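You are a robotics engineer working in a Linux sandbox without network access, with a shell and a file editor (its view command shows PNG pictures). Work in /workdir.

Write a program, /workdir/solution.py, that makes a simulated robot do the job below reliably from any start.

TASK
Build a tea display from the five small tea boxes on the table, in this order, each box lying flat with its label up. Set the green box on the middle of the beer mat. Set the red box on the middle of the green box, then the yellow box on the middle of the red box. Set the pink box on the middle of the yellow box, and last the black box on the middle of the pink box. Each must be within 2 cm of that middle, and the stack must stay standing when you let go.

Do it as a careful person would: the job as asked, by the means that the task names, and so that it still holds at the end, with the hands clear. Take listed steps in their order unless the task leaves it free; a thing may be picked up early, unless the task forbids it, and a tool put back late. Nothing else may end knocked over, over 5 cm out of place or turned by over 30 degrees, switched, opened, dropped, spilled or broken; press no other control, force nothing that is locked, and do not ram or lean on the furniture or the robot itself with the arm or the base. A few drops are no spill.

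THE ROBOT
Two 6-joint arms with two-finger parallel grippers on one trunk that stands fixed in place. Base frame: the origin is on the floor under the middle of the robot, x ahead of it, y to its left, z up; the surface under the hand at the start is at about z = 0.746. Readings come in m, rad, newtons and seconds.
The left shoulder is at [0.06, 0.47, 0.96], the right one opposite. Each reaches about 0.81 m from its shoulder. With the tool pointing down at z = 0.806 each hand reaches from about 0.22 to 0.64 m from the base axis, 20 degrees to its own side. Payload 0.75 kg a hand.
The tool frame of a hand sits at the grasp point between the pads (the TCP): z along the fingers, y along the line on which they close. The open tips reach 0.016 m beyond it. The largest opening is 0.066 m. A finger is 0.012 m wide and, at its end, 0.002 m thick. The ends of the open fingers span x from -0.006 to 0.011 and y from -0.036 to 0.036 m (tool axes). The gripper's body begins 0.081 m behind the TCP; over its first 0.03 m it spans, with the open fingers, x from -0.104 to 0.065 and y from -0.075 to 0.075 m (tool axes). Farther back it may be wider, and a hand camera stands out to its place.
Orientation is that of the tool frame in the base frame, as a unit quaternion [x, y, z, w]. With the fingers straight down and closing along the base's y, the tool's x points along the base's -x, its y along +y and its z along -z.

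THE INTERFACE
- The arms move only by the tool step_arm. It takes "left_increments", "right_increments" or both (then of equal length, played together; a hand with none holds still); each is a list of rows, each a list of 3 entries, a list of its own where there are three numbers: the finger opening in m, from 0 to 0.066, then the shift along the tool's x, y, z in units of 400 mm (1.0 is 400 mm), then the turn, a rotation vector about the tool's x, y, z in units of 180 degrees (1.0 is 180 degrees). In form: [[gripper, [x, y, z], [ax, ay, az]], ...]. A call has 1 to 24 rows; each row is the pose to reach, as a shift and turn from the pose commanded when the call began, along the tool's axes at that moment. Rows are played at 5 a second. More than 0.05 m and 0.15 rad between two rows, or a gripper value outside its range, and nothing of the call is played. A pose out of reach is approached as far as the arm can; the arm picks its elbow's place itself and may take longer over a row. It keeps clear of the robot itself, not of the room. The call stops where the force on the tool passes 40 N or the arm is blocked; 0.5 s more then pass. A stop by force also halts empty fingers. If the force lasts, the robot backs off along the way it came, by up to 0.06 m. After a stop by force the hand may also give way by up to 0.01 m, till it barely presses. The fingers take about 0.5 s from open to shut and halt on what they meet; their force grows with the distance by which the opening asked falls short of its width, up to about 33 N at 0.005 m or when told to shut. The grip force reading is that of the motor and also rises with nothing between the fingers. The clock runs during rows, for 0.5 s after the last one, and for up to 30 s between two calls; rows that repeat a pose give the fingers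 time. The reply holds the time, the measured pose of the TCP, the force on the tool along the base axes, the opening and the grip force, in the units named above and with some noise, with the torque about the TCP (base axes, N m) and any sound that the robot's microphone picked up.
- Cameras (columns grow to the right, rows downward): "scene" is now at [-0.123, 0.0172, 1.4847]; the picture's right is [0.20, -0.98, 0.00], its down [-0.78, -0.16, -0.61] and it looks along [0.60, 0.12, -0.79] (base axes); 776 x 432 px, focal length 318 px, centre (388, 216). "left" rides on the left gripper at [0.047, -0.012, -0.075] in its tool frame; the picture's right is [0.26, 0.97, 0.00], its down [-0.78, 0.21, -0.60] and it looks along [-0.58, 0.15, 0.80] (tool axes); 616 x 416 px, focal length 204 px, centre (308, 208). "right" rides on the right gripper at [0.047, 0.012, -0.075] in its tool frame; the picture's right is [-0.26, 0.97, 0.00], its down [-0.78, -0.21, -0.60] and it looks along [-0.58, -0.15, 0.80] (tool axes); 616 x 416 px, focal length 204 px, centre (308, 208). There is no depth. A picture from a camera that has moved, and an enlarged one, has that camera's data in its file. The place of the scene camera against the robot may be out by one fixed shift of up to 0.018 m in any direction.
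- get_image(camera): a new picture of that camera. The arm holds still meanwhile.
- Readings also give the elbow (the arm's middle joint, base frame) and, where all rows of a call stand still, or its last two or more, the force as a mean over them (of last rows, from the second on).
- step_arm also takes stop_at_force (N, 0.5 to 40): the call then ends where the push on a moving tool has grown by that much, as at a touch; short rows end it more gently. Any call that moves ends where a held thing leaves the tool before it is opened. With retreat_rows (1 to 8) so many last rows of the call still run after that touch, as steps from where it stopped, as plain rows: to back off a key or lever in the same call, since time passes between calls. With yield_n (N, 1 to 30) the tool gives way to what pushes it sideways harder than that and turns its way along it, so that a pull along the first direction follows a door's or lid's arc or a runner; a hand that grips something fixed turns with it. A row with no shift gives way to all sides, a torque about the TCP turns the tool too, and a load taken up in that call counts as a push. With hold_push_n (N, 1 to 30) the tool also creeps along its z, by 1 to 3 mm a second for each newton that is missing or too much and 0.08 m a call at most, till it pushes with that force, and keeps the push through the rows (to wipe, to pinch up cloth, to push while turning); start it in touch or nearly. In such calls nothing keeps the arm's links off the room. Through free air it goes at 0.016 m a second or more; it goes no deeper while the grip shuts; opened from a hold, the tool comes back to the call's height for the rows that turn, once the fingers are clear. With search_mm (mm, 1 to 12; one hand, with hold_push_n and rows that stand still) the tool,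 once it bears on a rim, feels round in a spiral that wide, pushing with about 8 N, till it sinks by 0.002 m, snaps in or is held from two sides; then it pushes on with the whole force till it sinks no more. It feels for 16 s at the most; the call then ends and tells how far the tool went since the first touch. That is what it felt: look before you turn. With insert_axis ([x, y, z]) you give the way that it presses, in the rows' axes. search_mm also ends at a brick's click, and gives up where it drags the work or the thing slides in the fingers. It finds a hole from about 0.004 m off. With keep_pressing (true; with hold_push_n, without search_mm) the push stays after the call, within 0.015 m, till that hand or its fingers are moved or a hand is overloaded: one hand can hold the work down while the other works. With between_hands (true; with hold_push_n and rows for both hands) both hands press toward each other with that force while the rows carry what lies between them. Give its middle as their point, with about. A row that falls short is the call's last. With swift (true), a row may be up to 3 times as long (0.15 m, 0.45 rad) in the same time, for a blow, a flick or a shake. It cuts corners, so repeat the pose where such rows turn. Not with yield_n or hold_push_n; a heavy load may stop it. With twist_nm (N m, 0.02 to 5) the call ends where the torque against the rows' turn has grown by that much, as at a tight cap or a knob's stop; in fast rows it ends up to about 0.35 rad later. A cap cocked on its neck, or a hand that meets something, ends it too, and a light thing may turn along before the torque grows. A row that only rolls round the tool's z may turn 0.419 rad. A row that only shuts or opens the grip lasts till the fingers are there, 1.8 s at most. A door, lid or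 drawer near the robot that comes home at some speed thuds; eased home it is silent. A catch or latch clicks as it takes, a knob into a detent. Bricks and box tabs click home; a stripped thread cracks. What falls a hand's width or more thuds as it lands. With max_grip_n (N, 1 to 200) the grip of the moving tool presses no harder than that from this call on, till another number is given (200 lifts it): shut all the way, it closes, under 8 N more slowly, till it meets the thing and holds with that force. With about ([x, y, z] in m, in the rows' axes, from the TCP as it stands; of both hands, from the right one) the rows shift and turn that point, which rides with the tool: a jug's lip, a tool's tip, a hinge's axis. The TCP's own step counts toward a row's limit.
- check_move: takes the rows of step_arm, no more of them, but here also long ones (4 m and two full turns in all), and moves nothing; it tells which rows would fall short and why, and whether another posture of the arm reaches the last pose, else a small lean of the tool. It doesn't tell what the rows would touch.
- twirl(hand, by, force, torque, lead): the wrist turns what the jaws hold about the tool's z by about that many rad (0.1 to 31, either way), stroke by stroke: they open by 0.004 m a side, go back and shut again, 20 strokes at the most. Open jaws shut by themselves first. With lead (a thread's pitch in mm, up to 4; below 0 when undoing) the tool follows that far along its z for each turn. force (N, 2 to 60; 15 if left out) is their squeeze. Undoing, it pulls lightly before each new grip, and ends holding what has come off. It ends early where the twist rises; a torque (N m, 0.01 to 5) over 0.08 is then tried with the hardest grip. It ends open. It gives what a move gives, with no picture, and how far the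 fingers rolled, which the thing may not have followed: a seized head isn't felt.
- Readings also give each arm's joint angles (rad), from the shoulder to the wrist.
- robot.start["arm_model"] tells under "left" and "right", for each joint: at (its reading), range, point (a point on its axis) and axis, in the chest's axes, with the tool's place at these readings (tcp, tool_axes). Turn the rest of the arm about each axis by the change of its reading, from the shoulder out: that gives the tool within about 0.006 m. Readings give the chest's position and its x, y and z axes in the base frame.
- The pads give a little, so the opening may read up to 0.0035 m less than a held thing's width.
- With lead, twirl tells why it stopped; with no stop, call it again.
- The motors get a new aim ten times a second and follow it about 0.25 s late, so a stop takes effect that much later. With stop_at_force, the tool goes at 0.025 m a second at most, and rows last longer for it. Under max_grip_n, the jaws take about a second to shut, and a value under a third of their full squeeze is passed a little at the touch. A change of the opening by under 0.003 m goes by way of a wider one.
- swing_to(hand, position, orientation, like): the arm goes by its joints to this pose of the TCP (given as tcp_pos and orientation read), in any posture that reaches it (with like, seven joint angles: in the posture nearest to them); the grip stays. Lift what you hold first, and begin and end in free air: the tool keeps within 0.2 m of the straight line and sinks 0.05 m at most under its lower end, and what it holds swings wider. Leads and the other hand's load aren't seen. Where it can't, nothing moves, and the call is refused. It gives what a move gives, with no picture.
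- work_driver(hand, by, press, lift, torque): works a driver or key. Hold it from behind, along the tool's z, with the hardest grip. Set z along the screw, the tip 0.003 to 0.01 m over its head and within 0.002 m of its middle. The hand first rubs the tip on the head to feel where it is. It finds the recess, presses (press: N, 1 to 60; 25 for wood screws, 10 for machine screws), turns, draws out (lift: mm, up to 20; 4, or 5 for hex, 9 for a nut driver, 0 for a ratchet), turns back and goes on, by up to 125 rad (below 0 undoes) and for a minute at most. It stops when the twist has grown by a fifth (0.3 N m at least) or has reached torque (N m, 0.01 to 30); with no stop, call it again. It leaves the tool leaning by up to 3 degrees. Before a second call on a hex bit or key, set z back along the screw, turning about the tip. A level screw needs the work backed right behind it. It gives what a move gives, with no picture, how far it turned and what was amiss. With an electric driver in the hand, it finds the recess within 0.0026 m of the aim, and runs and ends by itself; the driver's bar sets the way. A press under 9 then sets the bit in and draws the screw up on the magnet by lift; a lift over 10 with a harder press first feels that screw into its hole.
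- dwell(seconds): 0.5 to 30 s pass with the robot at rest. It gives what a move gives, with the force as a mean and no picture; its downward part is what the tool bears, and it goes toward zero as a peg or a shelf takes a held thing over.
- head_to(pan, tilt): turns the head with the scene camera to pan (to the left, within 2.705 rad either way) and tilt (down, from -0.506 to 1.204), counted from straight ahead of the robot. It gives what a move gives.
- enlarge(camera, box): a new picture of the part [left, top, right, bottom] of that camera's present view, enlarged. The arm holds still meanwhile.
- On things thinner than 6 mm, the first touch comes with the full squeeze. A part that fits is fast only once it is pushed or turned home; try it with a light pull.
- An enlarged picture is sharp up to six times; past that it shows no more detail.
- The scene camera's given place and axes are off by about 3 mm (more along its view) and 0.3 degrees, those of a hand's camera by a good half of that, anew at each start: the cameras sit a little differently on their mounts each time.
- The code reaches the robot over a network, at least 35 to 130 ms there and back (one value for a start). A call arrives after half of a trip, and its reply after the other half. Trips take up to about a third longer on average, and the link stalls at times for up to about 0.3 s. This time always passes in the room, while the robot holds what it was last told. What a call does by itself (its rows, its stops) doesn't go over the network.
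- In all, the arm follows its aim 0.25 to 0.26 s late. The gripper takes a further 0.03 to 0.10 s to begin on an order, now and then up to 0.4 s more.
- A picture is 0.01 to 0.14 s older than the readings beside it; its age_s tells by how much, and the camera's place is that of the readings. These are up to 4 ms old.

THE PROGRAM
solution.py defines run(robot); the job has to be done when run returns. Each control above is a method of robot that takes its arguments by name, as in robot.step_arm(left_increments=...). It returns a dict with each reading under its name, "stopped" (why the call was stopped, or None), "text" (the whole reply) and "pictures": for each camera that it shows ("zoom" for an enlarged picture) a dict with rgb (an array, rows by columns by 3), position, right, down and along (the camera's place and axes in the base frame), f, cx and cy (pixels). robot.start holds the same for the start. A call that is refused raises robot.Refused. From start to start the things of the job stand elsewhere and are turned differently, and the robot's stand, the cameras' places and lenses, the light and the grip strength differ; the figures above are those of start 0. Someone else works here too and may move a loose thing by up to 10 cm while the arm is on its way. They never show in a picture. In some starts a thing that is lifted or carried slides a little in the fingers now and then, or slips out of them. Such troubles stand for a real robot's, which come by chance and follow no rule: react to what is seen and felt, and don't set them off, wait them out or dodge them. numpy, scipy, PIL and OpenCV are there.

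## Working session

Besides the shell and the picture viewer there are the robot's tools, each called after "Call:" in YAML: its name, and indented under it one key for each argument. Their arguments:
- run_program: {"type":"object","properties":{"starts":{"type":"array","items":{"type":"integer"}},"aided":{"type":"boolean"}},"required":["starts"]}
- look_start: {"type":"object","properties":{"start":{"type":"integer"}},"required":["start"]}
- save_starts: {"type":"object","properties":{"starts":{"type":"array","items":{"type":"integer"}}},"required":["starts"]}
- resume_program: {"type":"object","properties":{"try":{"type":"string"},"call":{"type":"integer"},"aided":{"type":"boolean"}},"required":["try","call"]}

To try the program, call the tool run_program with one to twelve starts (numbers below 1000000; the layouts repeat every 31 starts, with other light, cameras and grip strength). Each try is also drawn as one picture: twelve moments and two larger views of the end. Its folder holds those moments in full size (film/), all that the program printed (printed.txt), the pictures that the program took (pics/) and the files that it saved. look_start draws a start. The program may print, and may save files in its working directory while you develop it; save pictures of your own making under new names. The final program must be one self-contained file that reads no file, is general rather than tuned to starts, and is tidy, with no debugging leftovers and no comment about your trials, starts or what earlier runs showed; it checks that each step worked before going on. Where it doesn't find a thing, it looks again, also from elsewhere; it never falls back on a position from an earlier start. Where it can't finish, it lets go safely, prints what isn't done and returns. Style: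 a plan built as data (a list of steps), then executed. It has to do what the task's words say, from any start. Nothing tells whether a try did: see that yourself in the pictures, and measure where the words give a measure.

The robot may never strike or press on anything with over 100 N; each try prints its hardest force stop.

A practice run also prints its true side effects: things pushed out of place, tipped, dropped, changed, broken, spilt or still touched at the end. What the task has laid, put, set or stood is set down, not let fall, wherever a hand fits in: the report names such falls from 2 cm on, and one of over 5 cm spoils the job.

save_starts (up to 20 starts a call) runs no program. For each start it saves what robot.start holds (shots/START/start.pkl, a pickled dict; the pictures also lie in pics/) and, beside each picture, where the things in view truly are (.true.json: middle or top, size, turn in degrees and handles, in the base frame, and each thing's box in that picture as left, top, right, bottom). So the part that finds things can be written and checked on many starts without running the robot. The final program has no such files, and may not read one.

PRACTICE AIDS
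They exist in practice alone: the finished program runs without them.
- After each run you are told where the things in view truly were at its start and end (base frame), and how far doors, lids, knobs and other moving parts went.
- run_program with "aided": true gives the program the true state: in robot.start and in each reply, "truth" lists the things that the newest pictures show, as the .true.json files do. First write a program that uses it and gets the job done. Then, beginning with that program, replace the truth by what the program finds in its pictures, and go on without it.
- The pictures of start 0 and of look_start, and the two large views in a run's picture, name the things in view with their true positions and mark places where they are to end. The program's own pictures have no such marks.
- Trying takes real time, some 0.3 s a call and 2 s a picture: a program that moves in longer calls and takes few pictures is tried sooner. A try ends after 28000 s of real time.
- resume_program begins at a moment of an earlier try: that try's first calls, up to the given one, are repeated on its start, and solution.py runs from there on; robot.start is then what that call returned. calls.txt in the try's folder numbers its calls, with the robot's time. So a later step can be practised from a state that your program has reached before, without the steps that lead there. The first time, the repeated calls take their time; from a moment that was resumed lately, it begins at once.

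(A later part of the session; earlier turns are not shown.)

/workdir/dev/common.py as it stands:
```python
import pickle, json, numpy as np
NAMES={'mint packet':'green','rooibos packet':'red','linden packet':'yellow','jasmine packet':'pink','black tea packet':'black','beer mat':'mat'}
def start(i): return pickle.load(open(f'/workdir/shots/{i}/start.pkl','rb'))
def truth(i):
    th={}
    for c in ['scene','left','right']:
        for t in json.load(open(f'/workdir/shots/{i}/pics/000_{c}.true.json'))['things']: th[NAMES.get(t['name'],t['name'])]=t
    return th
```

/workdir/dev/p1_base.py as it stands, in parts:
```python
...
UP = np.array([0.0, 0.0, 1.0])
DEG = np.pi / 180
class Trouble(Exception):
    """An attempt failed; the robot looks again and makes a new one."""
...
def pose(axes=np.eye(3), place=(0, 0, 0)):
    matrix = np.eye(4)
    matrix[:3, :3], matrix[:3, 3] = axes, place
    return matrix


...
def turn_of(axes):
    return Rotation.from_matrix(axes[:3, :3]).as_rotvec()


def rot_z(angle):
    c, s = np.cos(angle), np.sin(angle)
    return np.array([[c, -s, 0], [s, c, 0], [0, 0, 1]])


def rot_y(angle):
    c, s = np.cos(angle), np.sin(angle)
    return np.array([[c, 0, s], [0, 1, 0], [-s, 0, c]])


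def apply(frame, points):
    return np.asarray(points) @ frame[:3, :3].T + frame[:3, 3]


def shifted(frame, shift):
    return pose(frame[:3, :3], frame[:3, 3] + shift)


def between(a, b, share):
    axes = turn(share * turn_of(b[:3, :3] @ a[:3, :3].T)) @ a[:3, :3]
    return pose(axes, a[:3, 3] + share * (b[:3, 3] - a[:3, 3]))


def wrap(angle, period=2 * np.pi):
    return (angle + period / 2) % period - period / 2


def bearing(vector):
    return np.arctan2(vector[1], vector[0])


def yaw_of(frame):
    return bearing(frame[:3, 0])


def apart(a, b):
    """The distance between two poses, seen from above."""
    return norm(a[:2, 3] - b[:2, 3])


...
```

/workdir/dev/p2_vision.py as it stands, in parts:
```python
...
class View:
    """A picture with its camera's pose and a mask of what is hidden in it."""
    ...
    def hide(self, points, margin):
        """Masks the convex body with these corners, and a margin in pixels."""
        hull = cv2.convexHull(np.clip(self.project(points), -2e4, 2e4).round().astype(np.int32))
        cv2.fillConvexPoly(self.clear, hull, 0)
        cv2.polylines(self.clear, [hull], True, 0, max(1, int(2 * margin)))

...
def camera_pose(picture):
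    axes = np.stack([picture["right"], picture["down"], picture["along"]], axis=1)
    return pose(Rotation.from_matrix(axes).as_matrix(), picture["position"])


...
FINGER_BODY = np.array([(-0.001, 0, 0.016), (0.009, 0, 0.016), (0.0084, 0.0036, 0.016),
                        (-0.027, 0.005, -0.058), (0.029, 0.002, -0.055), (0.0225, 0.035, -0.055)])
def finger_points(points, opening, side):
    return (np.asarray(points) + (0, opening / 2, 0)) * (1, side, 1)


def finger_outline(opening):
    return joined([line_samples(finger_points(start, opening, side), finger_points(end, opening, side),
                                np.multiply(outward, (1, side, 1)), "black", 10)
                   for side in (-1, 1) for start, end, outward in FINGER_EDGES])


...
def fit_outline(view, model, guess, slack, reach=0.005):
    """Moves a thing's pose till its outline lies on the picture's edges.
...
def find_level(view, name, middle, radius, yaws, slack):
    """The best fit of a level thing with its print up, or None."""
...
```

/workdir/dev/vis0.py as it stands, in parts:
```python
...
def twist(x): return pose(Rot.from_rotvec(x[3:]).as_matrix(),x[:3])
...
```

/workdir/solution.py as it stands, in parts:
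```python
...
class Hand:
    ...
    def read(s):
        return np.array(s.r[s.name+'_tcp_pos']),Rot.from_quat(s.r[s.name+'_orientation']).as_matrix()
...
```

View /workdir/start0/pics/000_scene.png

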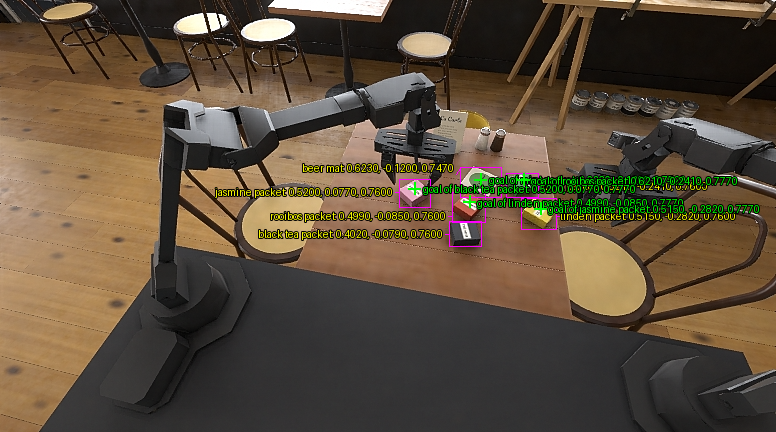

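```bash
cd /workdir/dev; python3 - <<'E'
from common import *
np.set_printoptions(suppress=True,precision=4)
for i in (0,1,8,17,33):
    s=start(i); print(i,[ (k,s[k]) for k in s if 'chest' in k and 'axes' not in k], np.array(s['arm_model']['left']['point'][1]), s['left_orientation'], s['pictures']['left']['position'], s['pictures']['left']['along'])
print(s.keys())
import glob
L=pickle.load(open('../runs/004_start5/log.pkl','rb'))
for t,n,k,r in L[:8]: print(t,n,r['text'][:700] if n!='start' else '', '\n')
print(set(r['stopped'] for f in glob.glob('../runs/004_*/log.pkl') for t,n,k,r in pickle.load(open(f,'rb')) if 'stopped' in r))
E
```

```text
0 [('chest position', [0.0001, -0.0, 0.9598])] [0.06 0.47 0.  ] [0.001, 1.0, 0.006, -0.004] [0.3004 0.0564 1.0662] [ 0.5705  0.1608 -0.8054]
1 [('chest position', [0.0002, -0.0, 0.9599])] [0.06 0.47 0.  ] [0.001, 1.0, 0.003, -0.005] [0.3871 0.2893 1.0413] [ 0.5684  0.1569 -0.8077]
8 [('chest position', [-0.0001, -0.0001, 0.96])] [0.06 0.47 0.  ] [0.001, 1.0, 0.007, -0.004] [ 0.3072 -0.0275  1.0313] [ 0.5698  0.1625 -0.8056]
17 [('chest position', [0.0001, 0.0001, 0.96])] [0.06 0.47 0.  ] [0.001, 1.0, 0.004, -0.004] [0.2999 0.2226 1.1112] [ 0.5697  0.1582 -0.8065]
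33 [('chest position', [-0.0, 0.0, 0.9599])] [0.06 0.47 0.  ] [0.0, 1.0, 0.004, -0.005] [0.2986 0.065  1.1018] [ 0.5703  0.1586 -0.806 ]
dict_keys(['stopped', 'text', 'time', 'left_tcp_pos', 'left_orientation', 'left_wrist_force', 'left_ft_torque', 'left_gripper_width', 'left_gripper_force', 'left_joint angles', 'left_elbow', 'right_tcp_pos', 'right_orientation', 'right_wrist_force', 'right_ft_torque', 'right_gripper_width', 'right_gripper_force', 'right_joint angles', 'right_elbow', 'chest position', 'chest axes', 'head pan, tilt', 'pictures', 'arm_model'])
start start  

swing swing_to time: 1.9
left_tcp_pos: [0.303, 0.5191, 1.0453]
left_orientation: [-0.001, 1.0, -0.002, -0.007]
left_wrist_force: [12.9, 1.1, 5.2]
left_ft_torque: [-0.01, -0.35, 0.03]
left_gripper_width: 0.0661
left_gripper_force: 0.0
left_joint angles: [-0.201, -0.354, 0.0, 1.983, 0.002, 1.529, -0.199]
left_elbow: [0.0151, 0.4598, 1.2637]
right_tcp_pos: [0.3799, -0.1734, 0.9611]
right_orientation: [-0.002, 1.0, -0.005, -0.003]
right_wrist_force: [-2.0, -1.8, -1.5]
right_ft_torque: [0.28, -0.17, 0.01]
right_gripper_width: 0.066
right_gripper_force: 0.1
right_joint angles: [0.747, 0.304, 0.0, 1.494, 0.0, 1.356, 0.744]
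right_elbow: [0.1687, -0.3722, 1.229]
chest position: [0.0, -0.0, 0.9601]
chest axes: [[1.0 

swing swing_to time: 3.7
left_tcp_pos: [0.302, 0.52, 1.0448]
left_orientation: [-0.002, 1.0, -0.003, -0.008]
left_wrist_force: [10.5, 0.7, 3.2]
left_ft_torque: [0.03, -0.3, 0.01]
left_gripper_width: 0.0661
left_gripper_force: 0.1
left_joint angles: [-0.204, -0.356, 0.0, 1.984, 0.002, 1.531, -0.202]
left_elbow: [0.0151, 0.4598, 1.2637]
right_tcp_pos: [0.3041, -0.5201, 1.0449]
right_orientation: [-0.001, 1.0, 0.001, -0.009]
right_wrist_force: [13.8, -1.0, 4.1]
right_ft_torque: [-0.21, -0.44, -0.03]
right_gripper_width: 0.066
right_gripper_force: 0.0
right_joint angles: [-0.201, -0.349, 0.0, 1.979, -0.002, 1.531, -0.204]
right_elbow: [0.0125, -0.4602, 1.2609]
chest position: [0.0, -0.0, 0.9601]
chest axes: [[ 

head head_to time: 5.0
left_tcp_pos: [0.3018, 0.52, 1.0447]
left_orientation: [-0.002, 1.0, -0.003, -0.009]
left_wrist_force: [8.3, 0.7, 1.9]
left_ft_torque: [0.03, -0.25, 0.06]
left_gripper_width: 0.0661
left_gripper_force: 0.1
left_joint angles: [-0.204, -0.356, 0.0, 1.986, 0.002, 1.531, -0.202]
left_elbow: [0.0151, 0.4598, 1.2637]
right_tcp_pos: [0.3034, -0.5206, 1.0445]
right_orientation: [0.0, 1.0, 0.002, -0.009]
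right_wrist_force: [14.0, -1.7, 3.4]
right_ft_torque: [-0.16, -0.36, -0.04]
right_gripper_width: 0.066
right_gripper_force: 0.0
right_joint angles: [-0.204, -0.349, 0.0, 1.981, -0.002, 1.531, -0.204]
right_elbow: [0.0137, -0.4584, 1.2628]
chest position: [0.0, -0.0, 0.9601]
chest axes: [[1. 

scene get_image taken 

table enlarge 2.11 times; it has an f, cx and cy of its own 

things enlarge 4.11 times; it has an f, cx and cy of its own 

up step_arm time: 8.6
left_tcp_pos: [0.3011, 0.5202, 1.0447]
left_orientation: [-0.002, 1.0, -0.003, -0.009]
left_wrist_force: [7.2, 0.2, 0.8]
left_ft_torque: [0.03, -0.18, 0.04]
left_gripper_width: 0.0661
left_gripper_force: 0.2
left_joint angles: [-0.206, -0.358, 0.0, 1.988, 0.002, 1.531, -0.202]
left_elbow: [0.0151, 0.4598, 1.2637]
right_tcp_pos: [0.6102, -0.1449, 0.9489]
right_orientation: [-0.256, 0.941, 0.059, 0.212]
right_wrist_force: [-26.7, -15.6, -6.2]
right_ft_torque: [0.09, -0.35, -0.01]
right_gripper_width: 0.066
right_gripper_force: 0.0
right_joint angles: [0.532, 0.777, 0.0, 0.801, 0.002, 1.117, 0.0]
right_elbow: [0.2796, -0.3417, 1.1306]
right joints allow a turn about the tool's z of: [ 

{None, 'stopped in row 4 (left hand): the force on the tool passed its limit at 46 N (the readings are from after the stop); the commanded pose is now the measured one', 'stopped in row 2 (right hand): the force on the tool passed its limit at 40 N (the readings are from after the stop); the commanded pose is now the measured one', 'stopped in row 3 (left hand): the force on the tool passed its limit at 40 N (the readings are from after the stop); the commanded pose is now the measured one'}
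```

```bash
cd /workdir/dev; cat > p3_arm.py <<'E'
# ---------------------------------------------------------------- the arms

SHOULDERS = {"left": np.array([0.06, 0.47, 0.96]), "right": np.array([0.06, -0.47, 0.96])}
UPPER_ARM = np.array([0.0596, 0.0, 0.3])
FOREARM, HAND = 0.3, 0.1997
CRANK = np.arctan2(UPPER_ARM[0], UPPER_ARM[2])
OPEN = 0.066
GRIP_N = 18
FAST, CARRY, SLOW = 0.18, 0.09, 0.03  # m/s
ROW_TIME, MOST_ROWS = 0.2, 24
LAG_MARGIN = np.array([1.5, 4, 4, 1, 3, 1]) / 1000


def tool_axes(heading, lean):
    """Fingers down, closing across the heading, with the tips leant toward it."""
    return rot_z(heading) @ rot_y(-lean) @ np.diag([-1.0, 1.0, -1.0])


def links(side, joints):
    """The elbow's place and the tool's pose at these joint angles."""
    waist, shoulder, elbow, swivel, pitch, roll = joints
    upper = rot_z(waist) @ rot_y(shoulder)
    fore = upper @ rot_y(elbow)
    axes = fore @ rot_z(swivel) @ rot_y(pitch) @ rot_z(roll)
    bend = SHOULDERS[side] + upper @ UPPER_ARM
    return bend, pose(axes, bend + FOREARM * fore[:, 2] + HAND * axes[:, 2])


def joints_for(side, tool):
    """The joint angles, elbow up, for a pose; past the reach the arm is straight."""
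    wrist = tool[:3, 3] - HAND * tool[:3, 2] - SHOULDERS[side]
    upper = norm(UPPER_ARM)
    bend = np.arccos(np.clip((wrist @ wrist - upper ** 2 - FOREARM ** 2) / (2 * upper * FOREARM), -1, 1))
    rise = np.arctan2(norm(wrist[:2]), wrist[2]) - np.arctan2(FOREARM * np.sin(bend), upper + FOREARM * np.cos(bend))
    rest = (rot_z(bearing(wrist)) @ rot_y(rise + bend)).T @ tool[:3, :3]
    return np.array([bearing(wrist), rise - CRANK, bend + CRANK, bearing(rest[:, 2]),
                     np.arccos(np.clip(rest[2, 2], -1, 1)), np.arctan2(rest[2, 1], -rest[2, 0])])


def lag_limits(joints):
    """How far friction and weight keep each joint off its aim, going up and down."""
    a, b, c = np.sin([joints[1] + CRANK, joints[1] + joints[2], joints[1] + joints[2] + joints[4]])
    going_up = [-5, 0.7 + 8.8 * a - 5.4 * b + 3.2 * c, -7 + 4.3 * b + 5.3 * c, -3.4, -5.6 + 7.4 * c, -4.5]
    going_down = [4.6, 21 + 27 * a + 7.5 * b + 6.3 * c, -23.6 + 44 * b - 10.2 * c, 3.4, 5.9 + 3.9 * c, 4.5]
    return np.array([going_up, going_down]) / 1000


def stepped(poses, shift, angle):
    """The way through these poses, after the first, in steps no longer than given."""
    way = []
    for a, b in zip(poses, poses[1:]):
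        count = int(max(norm(b[:3, 3] - a[:3, 3]) / shift, norm(turn_of(inv(a) @ b)) / angle)) + 1
        way += [between(a, b, k / count) for k in range(1, count + 1)]
    return way


def read_pose(reply, side):
    return pose(Rotation.from_quat(reply[side + "_orientation"]).as_matrix(), reply[side + "_tcp_pos"])


class Arm:
    """One arm, with what has been learnt of the errors of its readings."""

    def __init__(self, robot, side):
        self.robot, self.side, self.reply = robot, side, robot.start
        self.aim = self.reading
        self.opening = OPEN
        self.twist, self.offset = np.eye(3), np.zeros(3)
        self.mount = inv(self.reading) @ camera_pose(robot.start["pictures"][side])
        self.mount_share = 0.6

    @property
    def reading(self):
        return read_pose(self.reply, self.side)

    @property
    def tool(self):
        """Where the tool is among the things, as far as is known."""
        reading = self.reading
        return pose(reading[:3, :3] @ self.twist, reading[:3, 3] + self.offset)

    @property
    def width(self):
        return self.reply[self.side + "_gripper_width"]

    def learn(self, tool):
        """Takes note that the tool is now seen to be at this pose."""
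        reading = self.reading
        self.twist, self.offset = reading[:3, :3].T @ tool[:3, :3], tool[:3, 3] - reading[:3, 3]

    def joints_at(self, tool):
        return joints_for(self.side, pose(tool[:3, :3] @ self.twist.T, tool[:3, 3] - self.offset))

    def play(self, aims, **options):
        aims = stepped([self.aim] + aims, 0.047, 0.14)
        for first in range(0, len(aims), MOST_ROWS):
            part = aims[first:first + MOST_ROWS]
            steps = [inv(self.aim) @ aim for aim in part]
            rows = [[self.opening, (step[:3, 3] / 0.4).tolist(), (turn_of(step) / np.pi).tolist()] for step in steps]
            self.reply = self.robot.step_arm(**{self.side + "_increments": rows}, **options)
            if self.reply["stopped"]:
                self.aim = self.reading
                raise Trouble(f"the {self.side} arm was stopped: {self.reply['stopped']}")
            self.aim = part[-1]

    def move(self, *goals, speed=SLOW):
        """Goes through the goals in straight lines, leading each joint by its lag."""
        joints = joints_for(self.side, self.reading)
        lag, limits, aims = joints - joints_for(self.side, self.aim), lag_limits(joints), []
        for tool in stepped([self.tool, *goals], speed * ROW_TIME, 4 * speed * ROW_TIME + 0.01):
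            wanted = self.joints_at(tool)
            up, down = wanted - joints > 0.0008, wanted - joints < -0.0008
            excess, limits = lag - limits, lag_limits(wanted)
            lag = np.select([up, down], [limits[0] + np.minimum(excess[0], LAG_MARGIN),
                                         limits[1] + np.maximum(excess[1], -LAG_MARGIN)], lag)
            joints = np.where(up | down, wanted, joints)
            aims.append(links(self.side, joints - lag)[1])
        self.play(aims + aims[-1:])

    def settle(self, goal, within):
        """Edges up to a near goal till the tool is within that much along each of its axes."""
        for _ in range(5):
            if (abs((inv(goal) @ self.tool)[:3, 3]) < within).all():
                return
            self.move(goal)

    def set_fingers(self, opening):
        self.opening = opening
        self.play([self.aim] * 4, max_grip_n=GRIP_N)

    def swing(self, tool):
        joints = joints_for(self.side, tool) * ((-1, 1, 1, -1, 1, -1) if self.side == "left" else 1)
        self.reply = self.robot.swing_to(hand=self.side, position=tool[:3, 3].tolist(),
                                         orientation=Rotation.from_matrix(tool[:3, :3]).as_quat().tolist(),
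                                         like=np.insert(joints, 2, 0).tolist())
        self.aim = self.reading if self.reply["stopped"] else tool

    def view(self):
        """A new picture from the hand, with the fingers masked."""
        self.reply = self.robot.get_image(camera=self.side)
        picture = self.reply["pictures"][self.side]
        if self.mount_share < 0.8 and self.opening == OPEN:
            self.calibrate(picture)
        view = View(picture, self.tool @ self.mount)
        for side in (-1, 1):
            view.hide(apply(self.tool, finger_points(FINGER_BODY, self.width, side)), 3)
        return view

    def calibrate(self, picture):
        """Finds the camera's place on the gripper from where it sees the fingertips."""
        view = View(picture, self.mount)
        fits = [fit_outline(view, lambda eye: finger_outline(OPEN), pose(place=depth * self.mount[:3, 2]),
                            [0.002] * 3 + [1e-4] * 3, reach=0.004) for depth in (0, -0.003, 0.003)]
        best = max(fits, key=lambda fit: fit.share)
        if best.share > self.mount_share:
            self.mount, self.mount_share = shifted(self.mount, -best.pose[:3, 3]), best.share
E
cat > devlog.py <<'E'


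# ---- development harness (never part of the final file)
import pickle as _pickle, time as _time, traceback as _tb
_LOG = []
_TXT = open('dev.txt', 'w')
np.set_printoptions(suppress=True, precision=4, linewidth=200)
NAMES={'mint packet':'green','rooibos packet':'red','linden packet':'yellow','jasmine packet':'pink','black tea packet':'black','beer mat':'mat'}
TRUTH = {}
def say(*a):
    print('[%d]' % len(_LOG), *a, file=_TXT, flush=True)
class _Spy:
    def __init__(s, robot):
        s._r = robot; s.start = robot.start; s.Refused = robot.Refused
        _LOG.append(('start', {}, robot.start)); s.note(robot.start)
    def note(s, r):
        for t in r.get('truth') or []:
            TRUTH[NAMES.get(t['name'], t['name'])] = t
    def __getattr__(s, name):
        def call(**kw):
            r = getattr(s._r, name)(**kw)
            _LOG.append((name, kw, r)); s.note(r)
            if r.get('stopped'): say('STOPPED', name, r['stopped'])
            return r
        return call
def tpose(n):
    t = TRUTH[n]; return pose(rot_z(t['yaw'] * DEG), t['centre'])
def show(T):
    return '(%.4f %.4f %.4f) yaw %.1f tilt %.1f' % (*T[:3, 3], yaw_of(T) / DEG, np.arccos(min(1, abs(T[2, 2]))) / DEG)
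def diff(a, b):
    d = inv(a) @ b
    return 'mm %s deg %s' % (np.round(d[:3, 3] * 1e3, 1), np.round(turn_of(d) / DEG, 1))
_move = Arm.move
def _lmove(s, *goals, **kw):
    try: _move(s, *goals, **kw)
    finally:
        j = joints_for(s.side, s.reading)
        say('  move', s.side[0], 't %.1f' % s.reply['time'], np.round(goals[-1][:3, 3], 3), 'err', diff(goals[-1], s.tool), 'dz %.1f' % ((s.tool[2, 3] - goals[-1][2, 3]) * 1e3), 'elbow %.2f' % j[2], 'lag', np.round((j - joints_for(s.side, s.aim)) * 1e3).astype(int), 'F', np.round(s.reply[s.side + '_wrist_force']).astype(int), 'w', s.width)
Arm.move = _lmove
_run = run
def run(robot):
    try: _run(_Spy(robot))
    except Exception:
        say(_tb.format_exc()); print(_tb.format_exc()[-600:])
    finally: _pickle.dump(_LOG, open('log.pkl', 'wb'))
E
cat > exp3.py <<'E'
def sight(arm,name,thing):
    v=arm.view()
    f=find_level(v,name,thing[:3,3],.04,yaw_of(thing)+np.arange(-15,16,5)*DEG,[.01]*3+[.05,.05,.1])
    if f is None: say('MISS',name); return False
    say('sight',name,'share %.2f vis %.2f'%(f.share,f.visible),diff(thing,f.pose),'mount',arm.mount[:3,3],arm.mount_share)
    arm.learn(thing@inv(f.pose)@arm.tool); return True
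def run(robot):
    A={s:Arm(robot,s) for s in SHOULDERS}
    park=lambda s:pose(tool_axes(0,0),(.3,.52 if s=='left' else -.52,1.05))
    for s in A: A[s].swing(park(s))
    robot.head_to(pan=0.,tilt=.88); robot.get_image(camera='scene')
    arm=A['right']
    def approach(name,lean,head=None):
        for k in range(2):
            B=tpose(name); p=B[:3,3]; h=bearing(p-SHOULDERS['right']) if head is None else head
            R=tool_axes(h,lean)
            arm.move(shifted(pose(R,p),UP*.17),speed=FAST); arm.move(shifted(pose(R,p),UP*.1),speed=CARRY)
            arm.view()
            if apart(B,tpose(name))<.003: break
        B=tpose(name); sight(arm,name,B)
        arm.move(shifted(pose(R,p),UP*.05)); sight(arm,name,B)
        return B,h
    def stroke(name,lean,opening,shift,spin,press,back=0.):
        B,h=approach(name,lean); R=tool_axes(h,lean)
        tip=R@np.array([.009 if lean>0 else .004,0,.016])
        P=B[:3,3]+UP*.014-back*np.array([np.cos(h),np.sin(h),0])
        arm.set_fingers(opening)
        T=pose(R,P-tip)
        arm.move(shifted(T,UP*.008)); arm.settle(shifted(T,UP*.008),.002)
        arm.move(shifted(T,-UP*press))
        def at(k):
            Q=rot_z(spin*k); return pose(Q@R,P+k*np.array(shift)-Q@tip-UP*press)
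        arm.move(*[at(k) for k in np.linspace(.2,1,5)])
        arm.view()
        arm.move(shifted(at(1),UP*.05)); arm.set_fingers(OPEN); arm.view()
        C=tpose(name)
        say('STROKE',name,'lean',lean/DEG,'open',opening,'asked',shift,spin/DEG,'press',press,'got',np.round(C[:3,3]-B[:3,3],4),wrap(yaw_of(C)-yaw_of(B))/DEG)
        arm.move(shifted(at(1),UP*.12),speed=CARRY)
    stroke('green',30*DEG,0.004,(-.04,0.02,0),0,.004)
    stroke('green',25*DEG,0.04,(0,0,0),30*DEG,.004)
    stroke('green',25*DEG,0.04,(0.03,0,0),-30*DEG,.008)
    stroke('yellow',0*DEG,0.045,(-0.04,0,0),0*DEG,.004)
    stroke('yellow',0*DEG,0.045,(0.0,0,0),40*DEG,.004)
    # grasp and carry
    for name,lean in (('yellow',0),('red',35*DEG),('black',20*DEG)):
        B=tpose(name); rad=bearing(B[:3,3]-SHOULDERS['right']); h=rad+wrap(yaw_of(B)+np.pi/2-rad,np.pi)
        B,h=approach(name,lean,h); G=pose(tool_axes(h,lean),B[:3,3]+UP*.009)
        arm.settle(shifted(G,UP*.032),np.array([.003,.0008,.003])); sight(arm,name,B)
        arm.settle(shifted(G,UP*.028),np.array([.003,.0008,.003]))
        arm.move(G); sight(arm,name,B); say('at grasp',diff(G,arm.tool))
        arm.set_fingers(0.); say('grip',arm.width,arm.reply['right_gripper_force'],diff(G,arm.tool)); arm.view()
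        arm.move(shifted(G,UP*.05)); arm.view()
        M=tpose('mat'); h=bearing(M[:3,3]-SHOULDERS['right'])
        if lean==0:
            arm.move(shifted(G,-UP*.003)); arm.set_fingers(OPEN); arm.move(shifted(G,UP*.05)); arm.view(); arm.move(shifted(G,UP*.15),speed=CARRY); continue
        z=.0015+.014+.009+(.028 if name=='black' else 0)
        lean2=lean
        P=pose(tool_axes(h,lean),M[:3,3]+UP*z)
        if arm.joints_at(P)[2]<.72: say('too far',arm.joints_at(P))
        arm.move(shifted(G,UP*.08),shifted(P,UP*.05+P[:3,1]*.08),speed=CARRY); arm.view()
        arm.move(shifted(P,UP*.05)); arm.view()
        arm.move(shifted(P,UP*.02)); arm.view()
        for dz in (.006,.001,-.004): arm.move(shifted(P,UP*dz))
        arm.set_fingers(OPEN); say('opened',diff(P,arm.tool)); arm.move(shifted(P,UP*.05)); arm.view()
        say('placed',show(tpose(name)),'on',show(M))
        arm.move(shifted(P,UP*.12),speed=CARRY)
    arm.move(park('right'),speed=FAST)
E
cat p1_base.py <(echo) p2_vision.py <(echo;echo) p3_arm.py <(echo) exp3.py devlog.py > ../solution.py; python3 -c "import ast;ast.parse(open('../solution.py').read())"
```

```text
(no output)
```

Call:
run_program:
  starts: [0]
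  aided: true

```text
start 0: the program ran to its end; ended at 10 s after 7 calls; force stops 0; side effects: none; picture: runs/005_start0/film.png
truly, at the start (base frame, m): mint packet middle [0.621, -0.241, 0.76], turned 29.0 degrees; beer mat middle [0.623, -0.12, 0.747], turned -24.0 degrees; rooibos packet middle [0.499, -0.085, 0.76], turned -122.0 degrees; linden packet middle [0.515, -0.282, 0.76], turned -31.0 degrees; jasmine packet middle [0.52, 0.077, 0.76], turned -130.0 degrees; black tea packet middle [0.402, -0.079, 0.76], turned -164.0 degrees
truly, at the end (base frame, m): mint packet middle [0.621, -0.241, 0.76], turned 29.0 degrees; beer mat middle [0.623, -0.12, 0.747], turned -24.0 degrees; rooibos packet middle [0.499, -0.085, 0.76], turned -122.0 degrees; linden packet middle [0.515, -0.282, 0.76], turned -31.0 degrees; jasmine packet middle [0.52, 0.077, 0.76], turned -130.0 degrees; black tea packet middle [0.402, -0.079, 0.76], turned -164.0 degrees; pepper pot middle [0.79, -0.167, 0.785], turned 90.0 degrees; salt cellar middle [0.79, -0.117, 0.785], turned 90.0 degrees; table menu middle [0.77, 0.003, 0.816], turned -90.0 degrees
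line 518, in approach
    arm.view()
    ~~~~~~~~^^
  File "solution.py", line 487, in view
    view = View(picture, self.tool @ self.mount)
                         ^^^^^^^^^
  File "solution.py", line 422, in tool
    reading = self.reading
              ^^^^^^^^^^^^
  File "solution.py", line 417, in reading
    return read_pose(self.reply, self.side)
  File "solution.py", line 401, in read_pose
    return pose(Rotation.from_quat(reply[side + "_orientation"]).as_matrix(), reply[side + "_tcp_pos"])
                                   ~~~~~^^^^^^^^^^^^^^^^^^^^^^^
KeyError: 'right_orientation'
```

```bash
cd /workdir/dev; python3 - <<'E'
s=open('p3_arm.py').read()
a=s.index('def read_pose'); b=s.index('    def joints_at')
s=s[:a]+'''class Arm:
    """One arm, with what has been learnt of the errors of its readings."""

    def __init__(self, robot, side):
        self.robot, self.side = robot, side
        self.note(robot.start)
        self.aim, self.opening = self.reading, OPEN
        self.twist, self.offset = np.eye(3), np.zeros(3)
        self.given_mount = inv(self.reading) @ camera_pose(robot.start["pictures"][side])
        self.mount, self.mount_share = self.given_mount, 0.6

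    def note(self, reply):
        axes = Rotation.from_quat(reply[self.side + "_orientation"]).as_matrix()
        self.reading = pose(axes, reply[self.side + "_tcp_pos"])
        self.width = reply[self.side + "_gripper_width"]
        self.stopped = reply["stopped"]

    @property
    def tool(self):
        """Where the tool is among the things, as far as is known."""
        return pose(self.reading[:3, :3] @ self.twist, self.reading[:3, 3] + self.offset)

    def learn(self, tool):
        """Takes note that the tool is now seen to be at this pose."""
        self.twist = self.reading[:3, :3].T @ tool[:3, :3]
        self.offset = tool[:3, 3] - self.reading[:3, 3]

'''+s[b:]
s=s.replace('''            self.reply = self.robot.step_arm(**{self.side + "_increments": rows}, **options)
            if self.reply["stopped"]:
                self.aim = self.reading
                raise Trouble(f"the {self.side} arm was stopped: {self.reply['stopped']}")''','''            self.note(self.robot.step_arm(**{self.side + "_increments": rows}, **options))
            if self.stopped:
                self.aim = self.reading
                raise Trouble(f"the {self.side} arm was stopped: {self.stopped}")''')
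s=s.replace('''        self.reply = self.robot.swing_to(hand=self.side, position=tool[:3, 3].tolist(),
                                         orientation=Rotation.from_matrix(tool[:3, :3]).as_quat().tolist(),
                                         like=np.insert(joints, 2, 0).tolist())
        self.aim = self.reading if self.reply["stopped"] else tool''','''        self.note(self.robot.swing_to(hand=self.side, position=tool[:3, 3].tolist(),
                                      orientation=Rotation.from_matrix(tool[:3, :3]).as_quat().tolist(),
                                      like=np.insert(joints, 2, 0).tolist()))
        self.aim = self.reading if self.stopped else tool''')
s=s.replace('''        self.reply = self.robot.get_image(camera=self.side)
        picture = self.reply["pictures"][self.side]
''','''        picture = self.robot.get_image(camera=self.side)["pictures"][self.side]
        self.reading = camera_pose(picture) @ inv(self.given_mount)
''')
open('p3_arm.py','w').write(s)
s=open('devlog.py').read()
s=s.replace("s.reply['time']","s.robot.last['time']").replace("s.reply[s.side + '_wrist_force']","s.robot.last[s.side + '_wrist_force']").replace("            if r.get('stopped')","            if 'left_tcp_pos' in r: s.last = r\n            if r.get('stopped')").replace("s._r = robot;","s._r = robot; s.last = robot.start;")
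open('devlog.py','w').write(s)
s=open('exp3.py').read().replace("arm.reply[","robot.last[")
open('exp3.py','w').write(s)
E
cat p1_base.py <(echo) p2_vision.py <(echo;echo) p3_arm.py <(echo) exp3.py devlog.py > ../solution.py; cat ../runs/005_start0/dev.txt | head
```

```text
[6]   move r t 8.4 [ 0.621 -0.241  0.93 ] err mm [1.9 1.1 0.3] deg [0.1 0.3 0.1] dz -1.2 elbow 1.24 lag [-1  5 16 -2  5 11] F [-21 -10  -1] w 0.066
[7]   move r t 10.0 [ 0.621 -0.241  0.86 ] err mm [-1.7  0.1 -2.4] deg [ 0.1 -0.2 -0.6] dz 2.9 elbow 1.33 lag [ 4  1  3 -6  7  3] F [5 3 7] w 0.066
[8] Traceback (most recent call last):
  File "solution.py", line 609, in run
    try: _run(_Spy(robot))
         ~~~~^^^^^^^^^^^^^
  File "solution.py", line 539, in run
    stroke('green',30*DEG,0.004,(-.04,0.02,0),0,.004)
    ~~~~~~^^^^^^^^^^^^^^^^^^^^^^^^^^^^^^^^^^^^^^^^^^^
  File "solution.py", line 524, in stroke
```

Call:
run_program:
  starts: [0]
  aided: true

```text
start 0: the program ran to its end; ended at 216 s after 156 calls; force stops 1, the hardest at 40 N; side effects: none; picture: runs/006_start0/film.png
truly, at the start (base frame, m): mint packet middle [0.621, -0.241, 0.76], turned 29.0 degrees; beer mat middle [0.623, -0.12, 0.747], turned -24.0 degrees; rooibos packet middle [0.499, -0.085, 0.76], turned -122.0 degrees; linden packet middle [0.515, -0.282, 0.76], turned -31.0 degrees; jasmine packet middle [0.52, 0.077, 0.76], turned -130.0 degrees; black tea packet middle [0.402, -0.079, 0.76], turned -164.0 degrees
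truly, at the end (base frame, m): mint packet middle [0.607, -0.221, 0.76], turned 22.0 degrees; beer mat middle [0.617, -0.123, 0.747], turned -24.0 degrees; rooibos packet middle [0.624, -0.125, 0.762], turned -60.0 degrees; linden packet middle [0.484, -0.29, 0.76], turned -23.0 degrees; jasmine packet middle [0.52, 0.077, 0.76], turned -130.0 degrees; black tea packet middle [0.616, -0.123, 0.79], turned 123.0 degrees; salt cellar middle [0.79, -0.117, 0.785], turned 90.0 degrees; pepper pot middle [0.79, -0.167, 0.785], turned 90.0 degrees; table menu middle [0.77, 0.003, 0.816], turned -90.0 degrees
                                            ~~~~~~~~^^^^^^^^^^^^^^^^^^^
  File "solution.py", line 596, in _lmove
    try: _move(s, *goals, **kw)
         ~~~~~^^^^^^^^^^^^^^^^^
  File "solution.py", line 454, in move
    self.play(aims + aims[-1:])
    ~~~~~~~~~^^^^^^^^^^^^^^^^^^
  File "solution.py", line 439, in play
    raise Trouble(f"the {self.side} arm was stopped: {self.stopped}")
<run_path>.Trouble: the right arm was stopped: stopped in row 9 (right hand): the force on the tool passed its limit at 40 N (the readings are from after the stop); the commanded pose is now the measured one
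```

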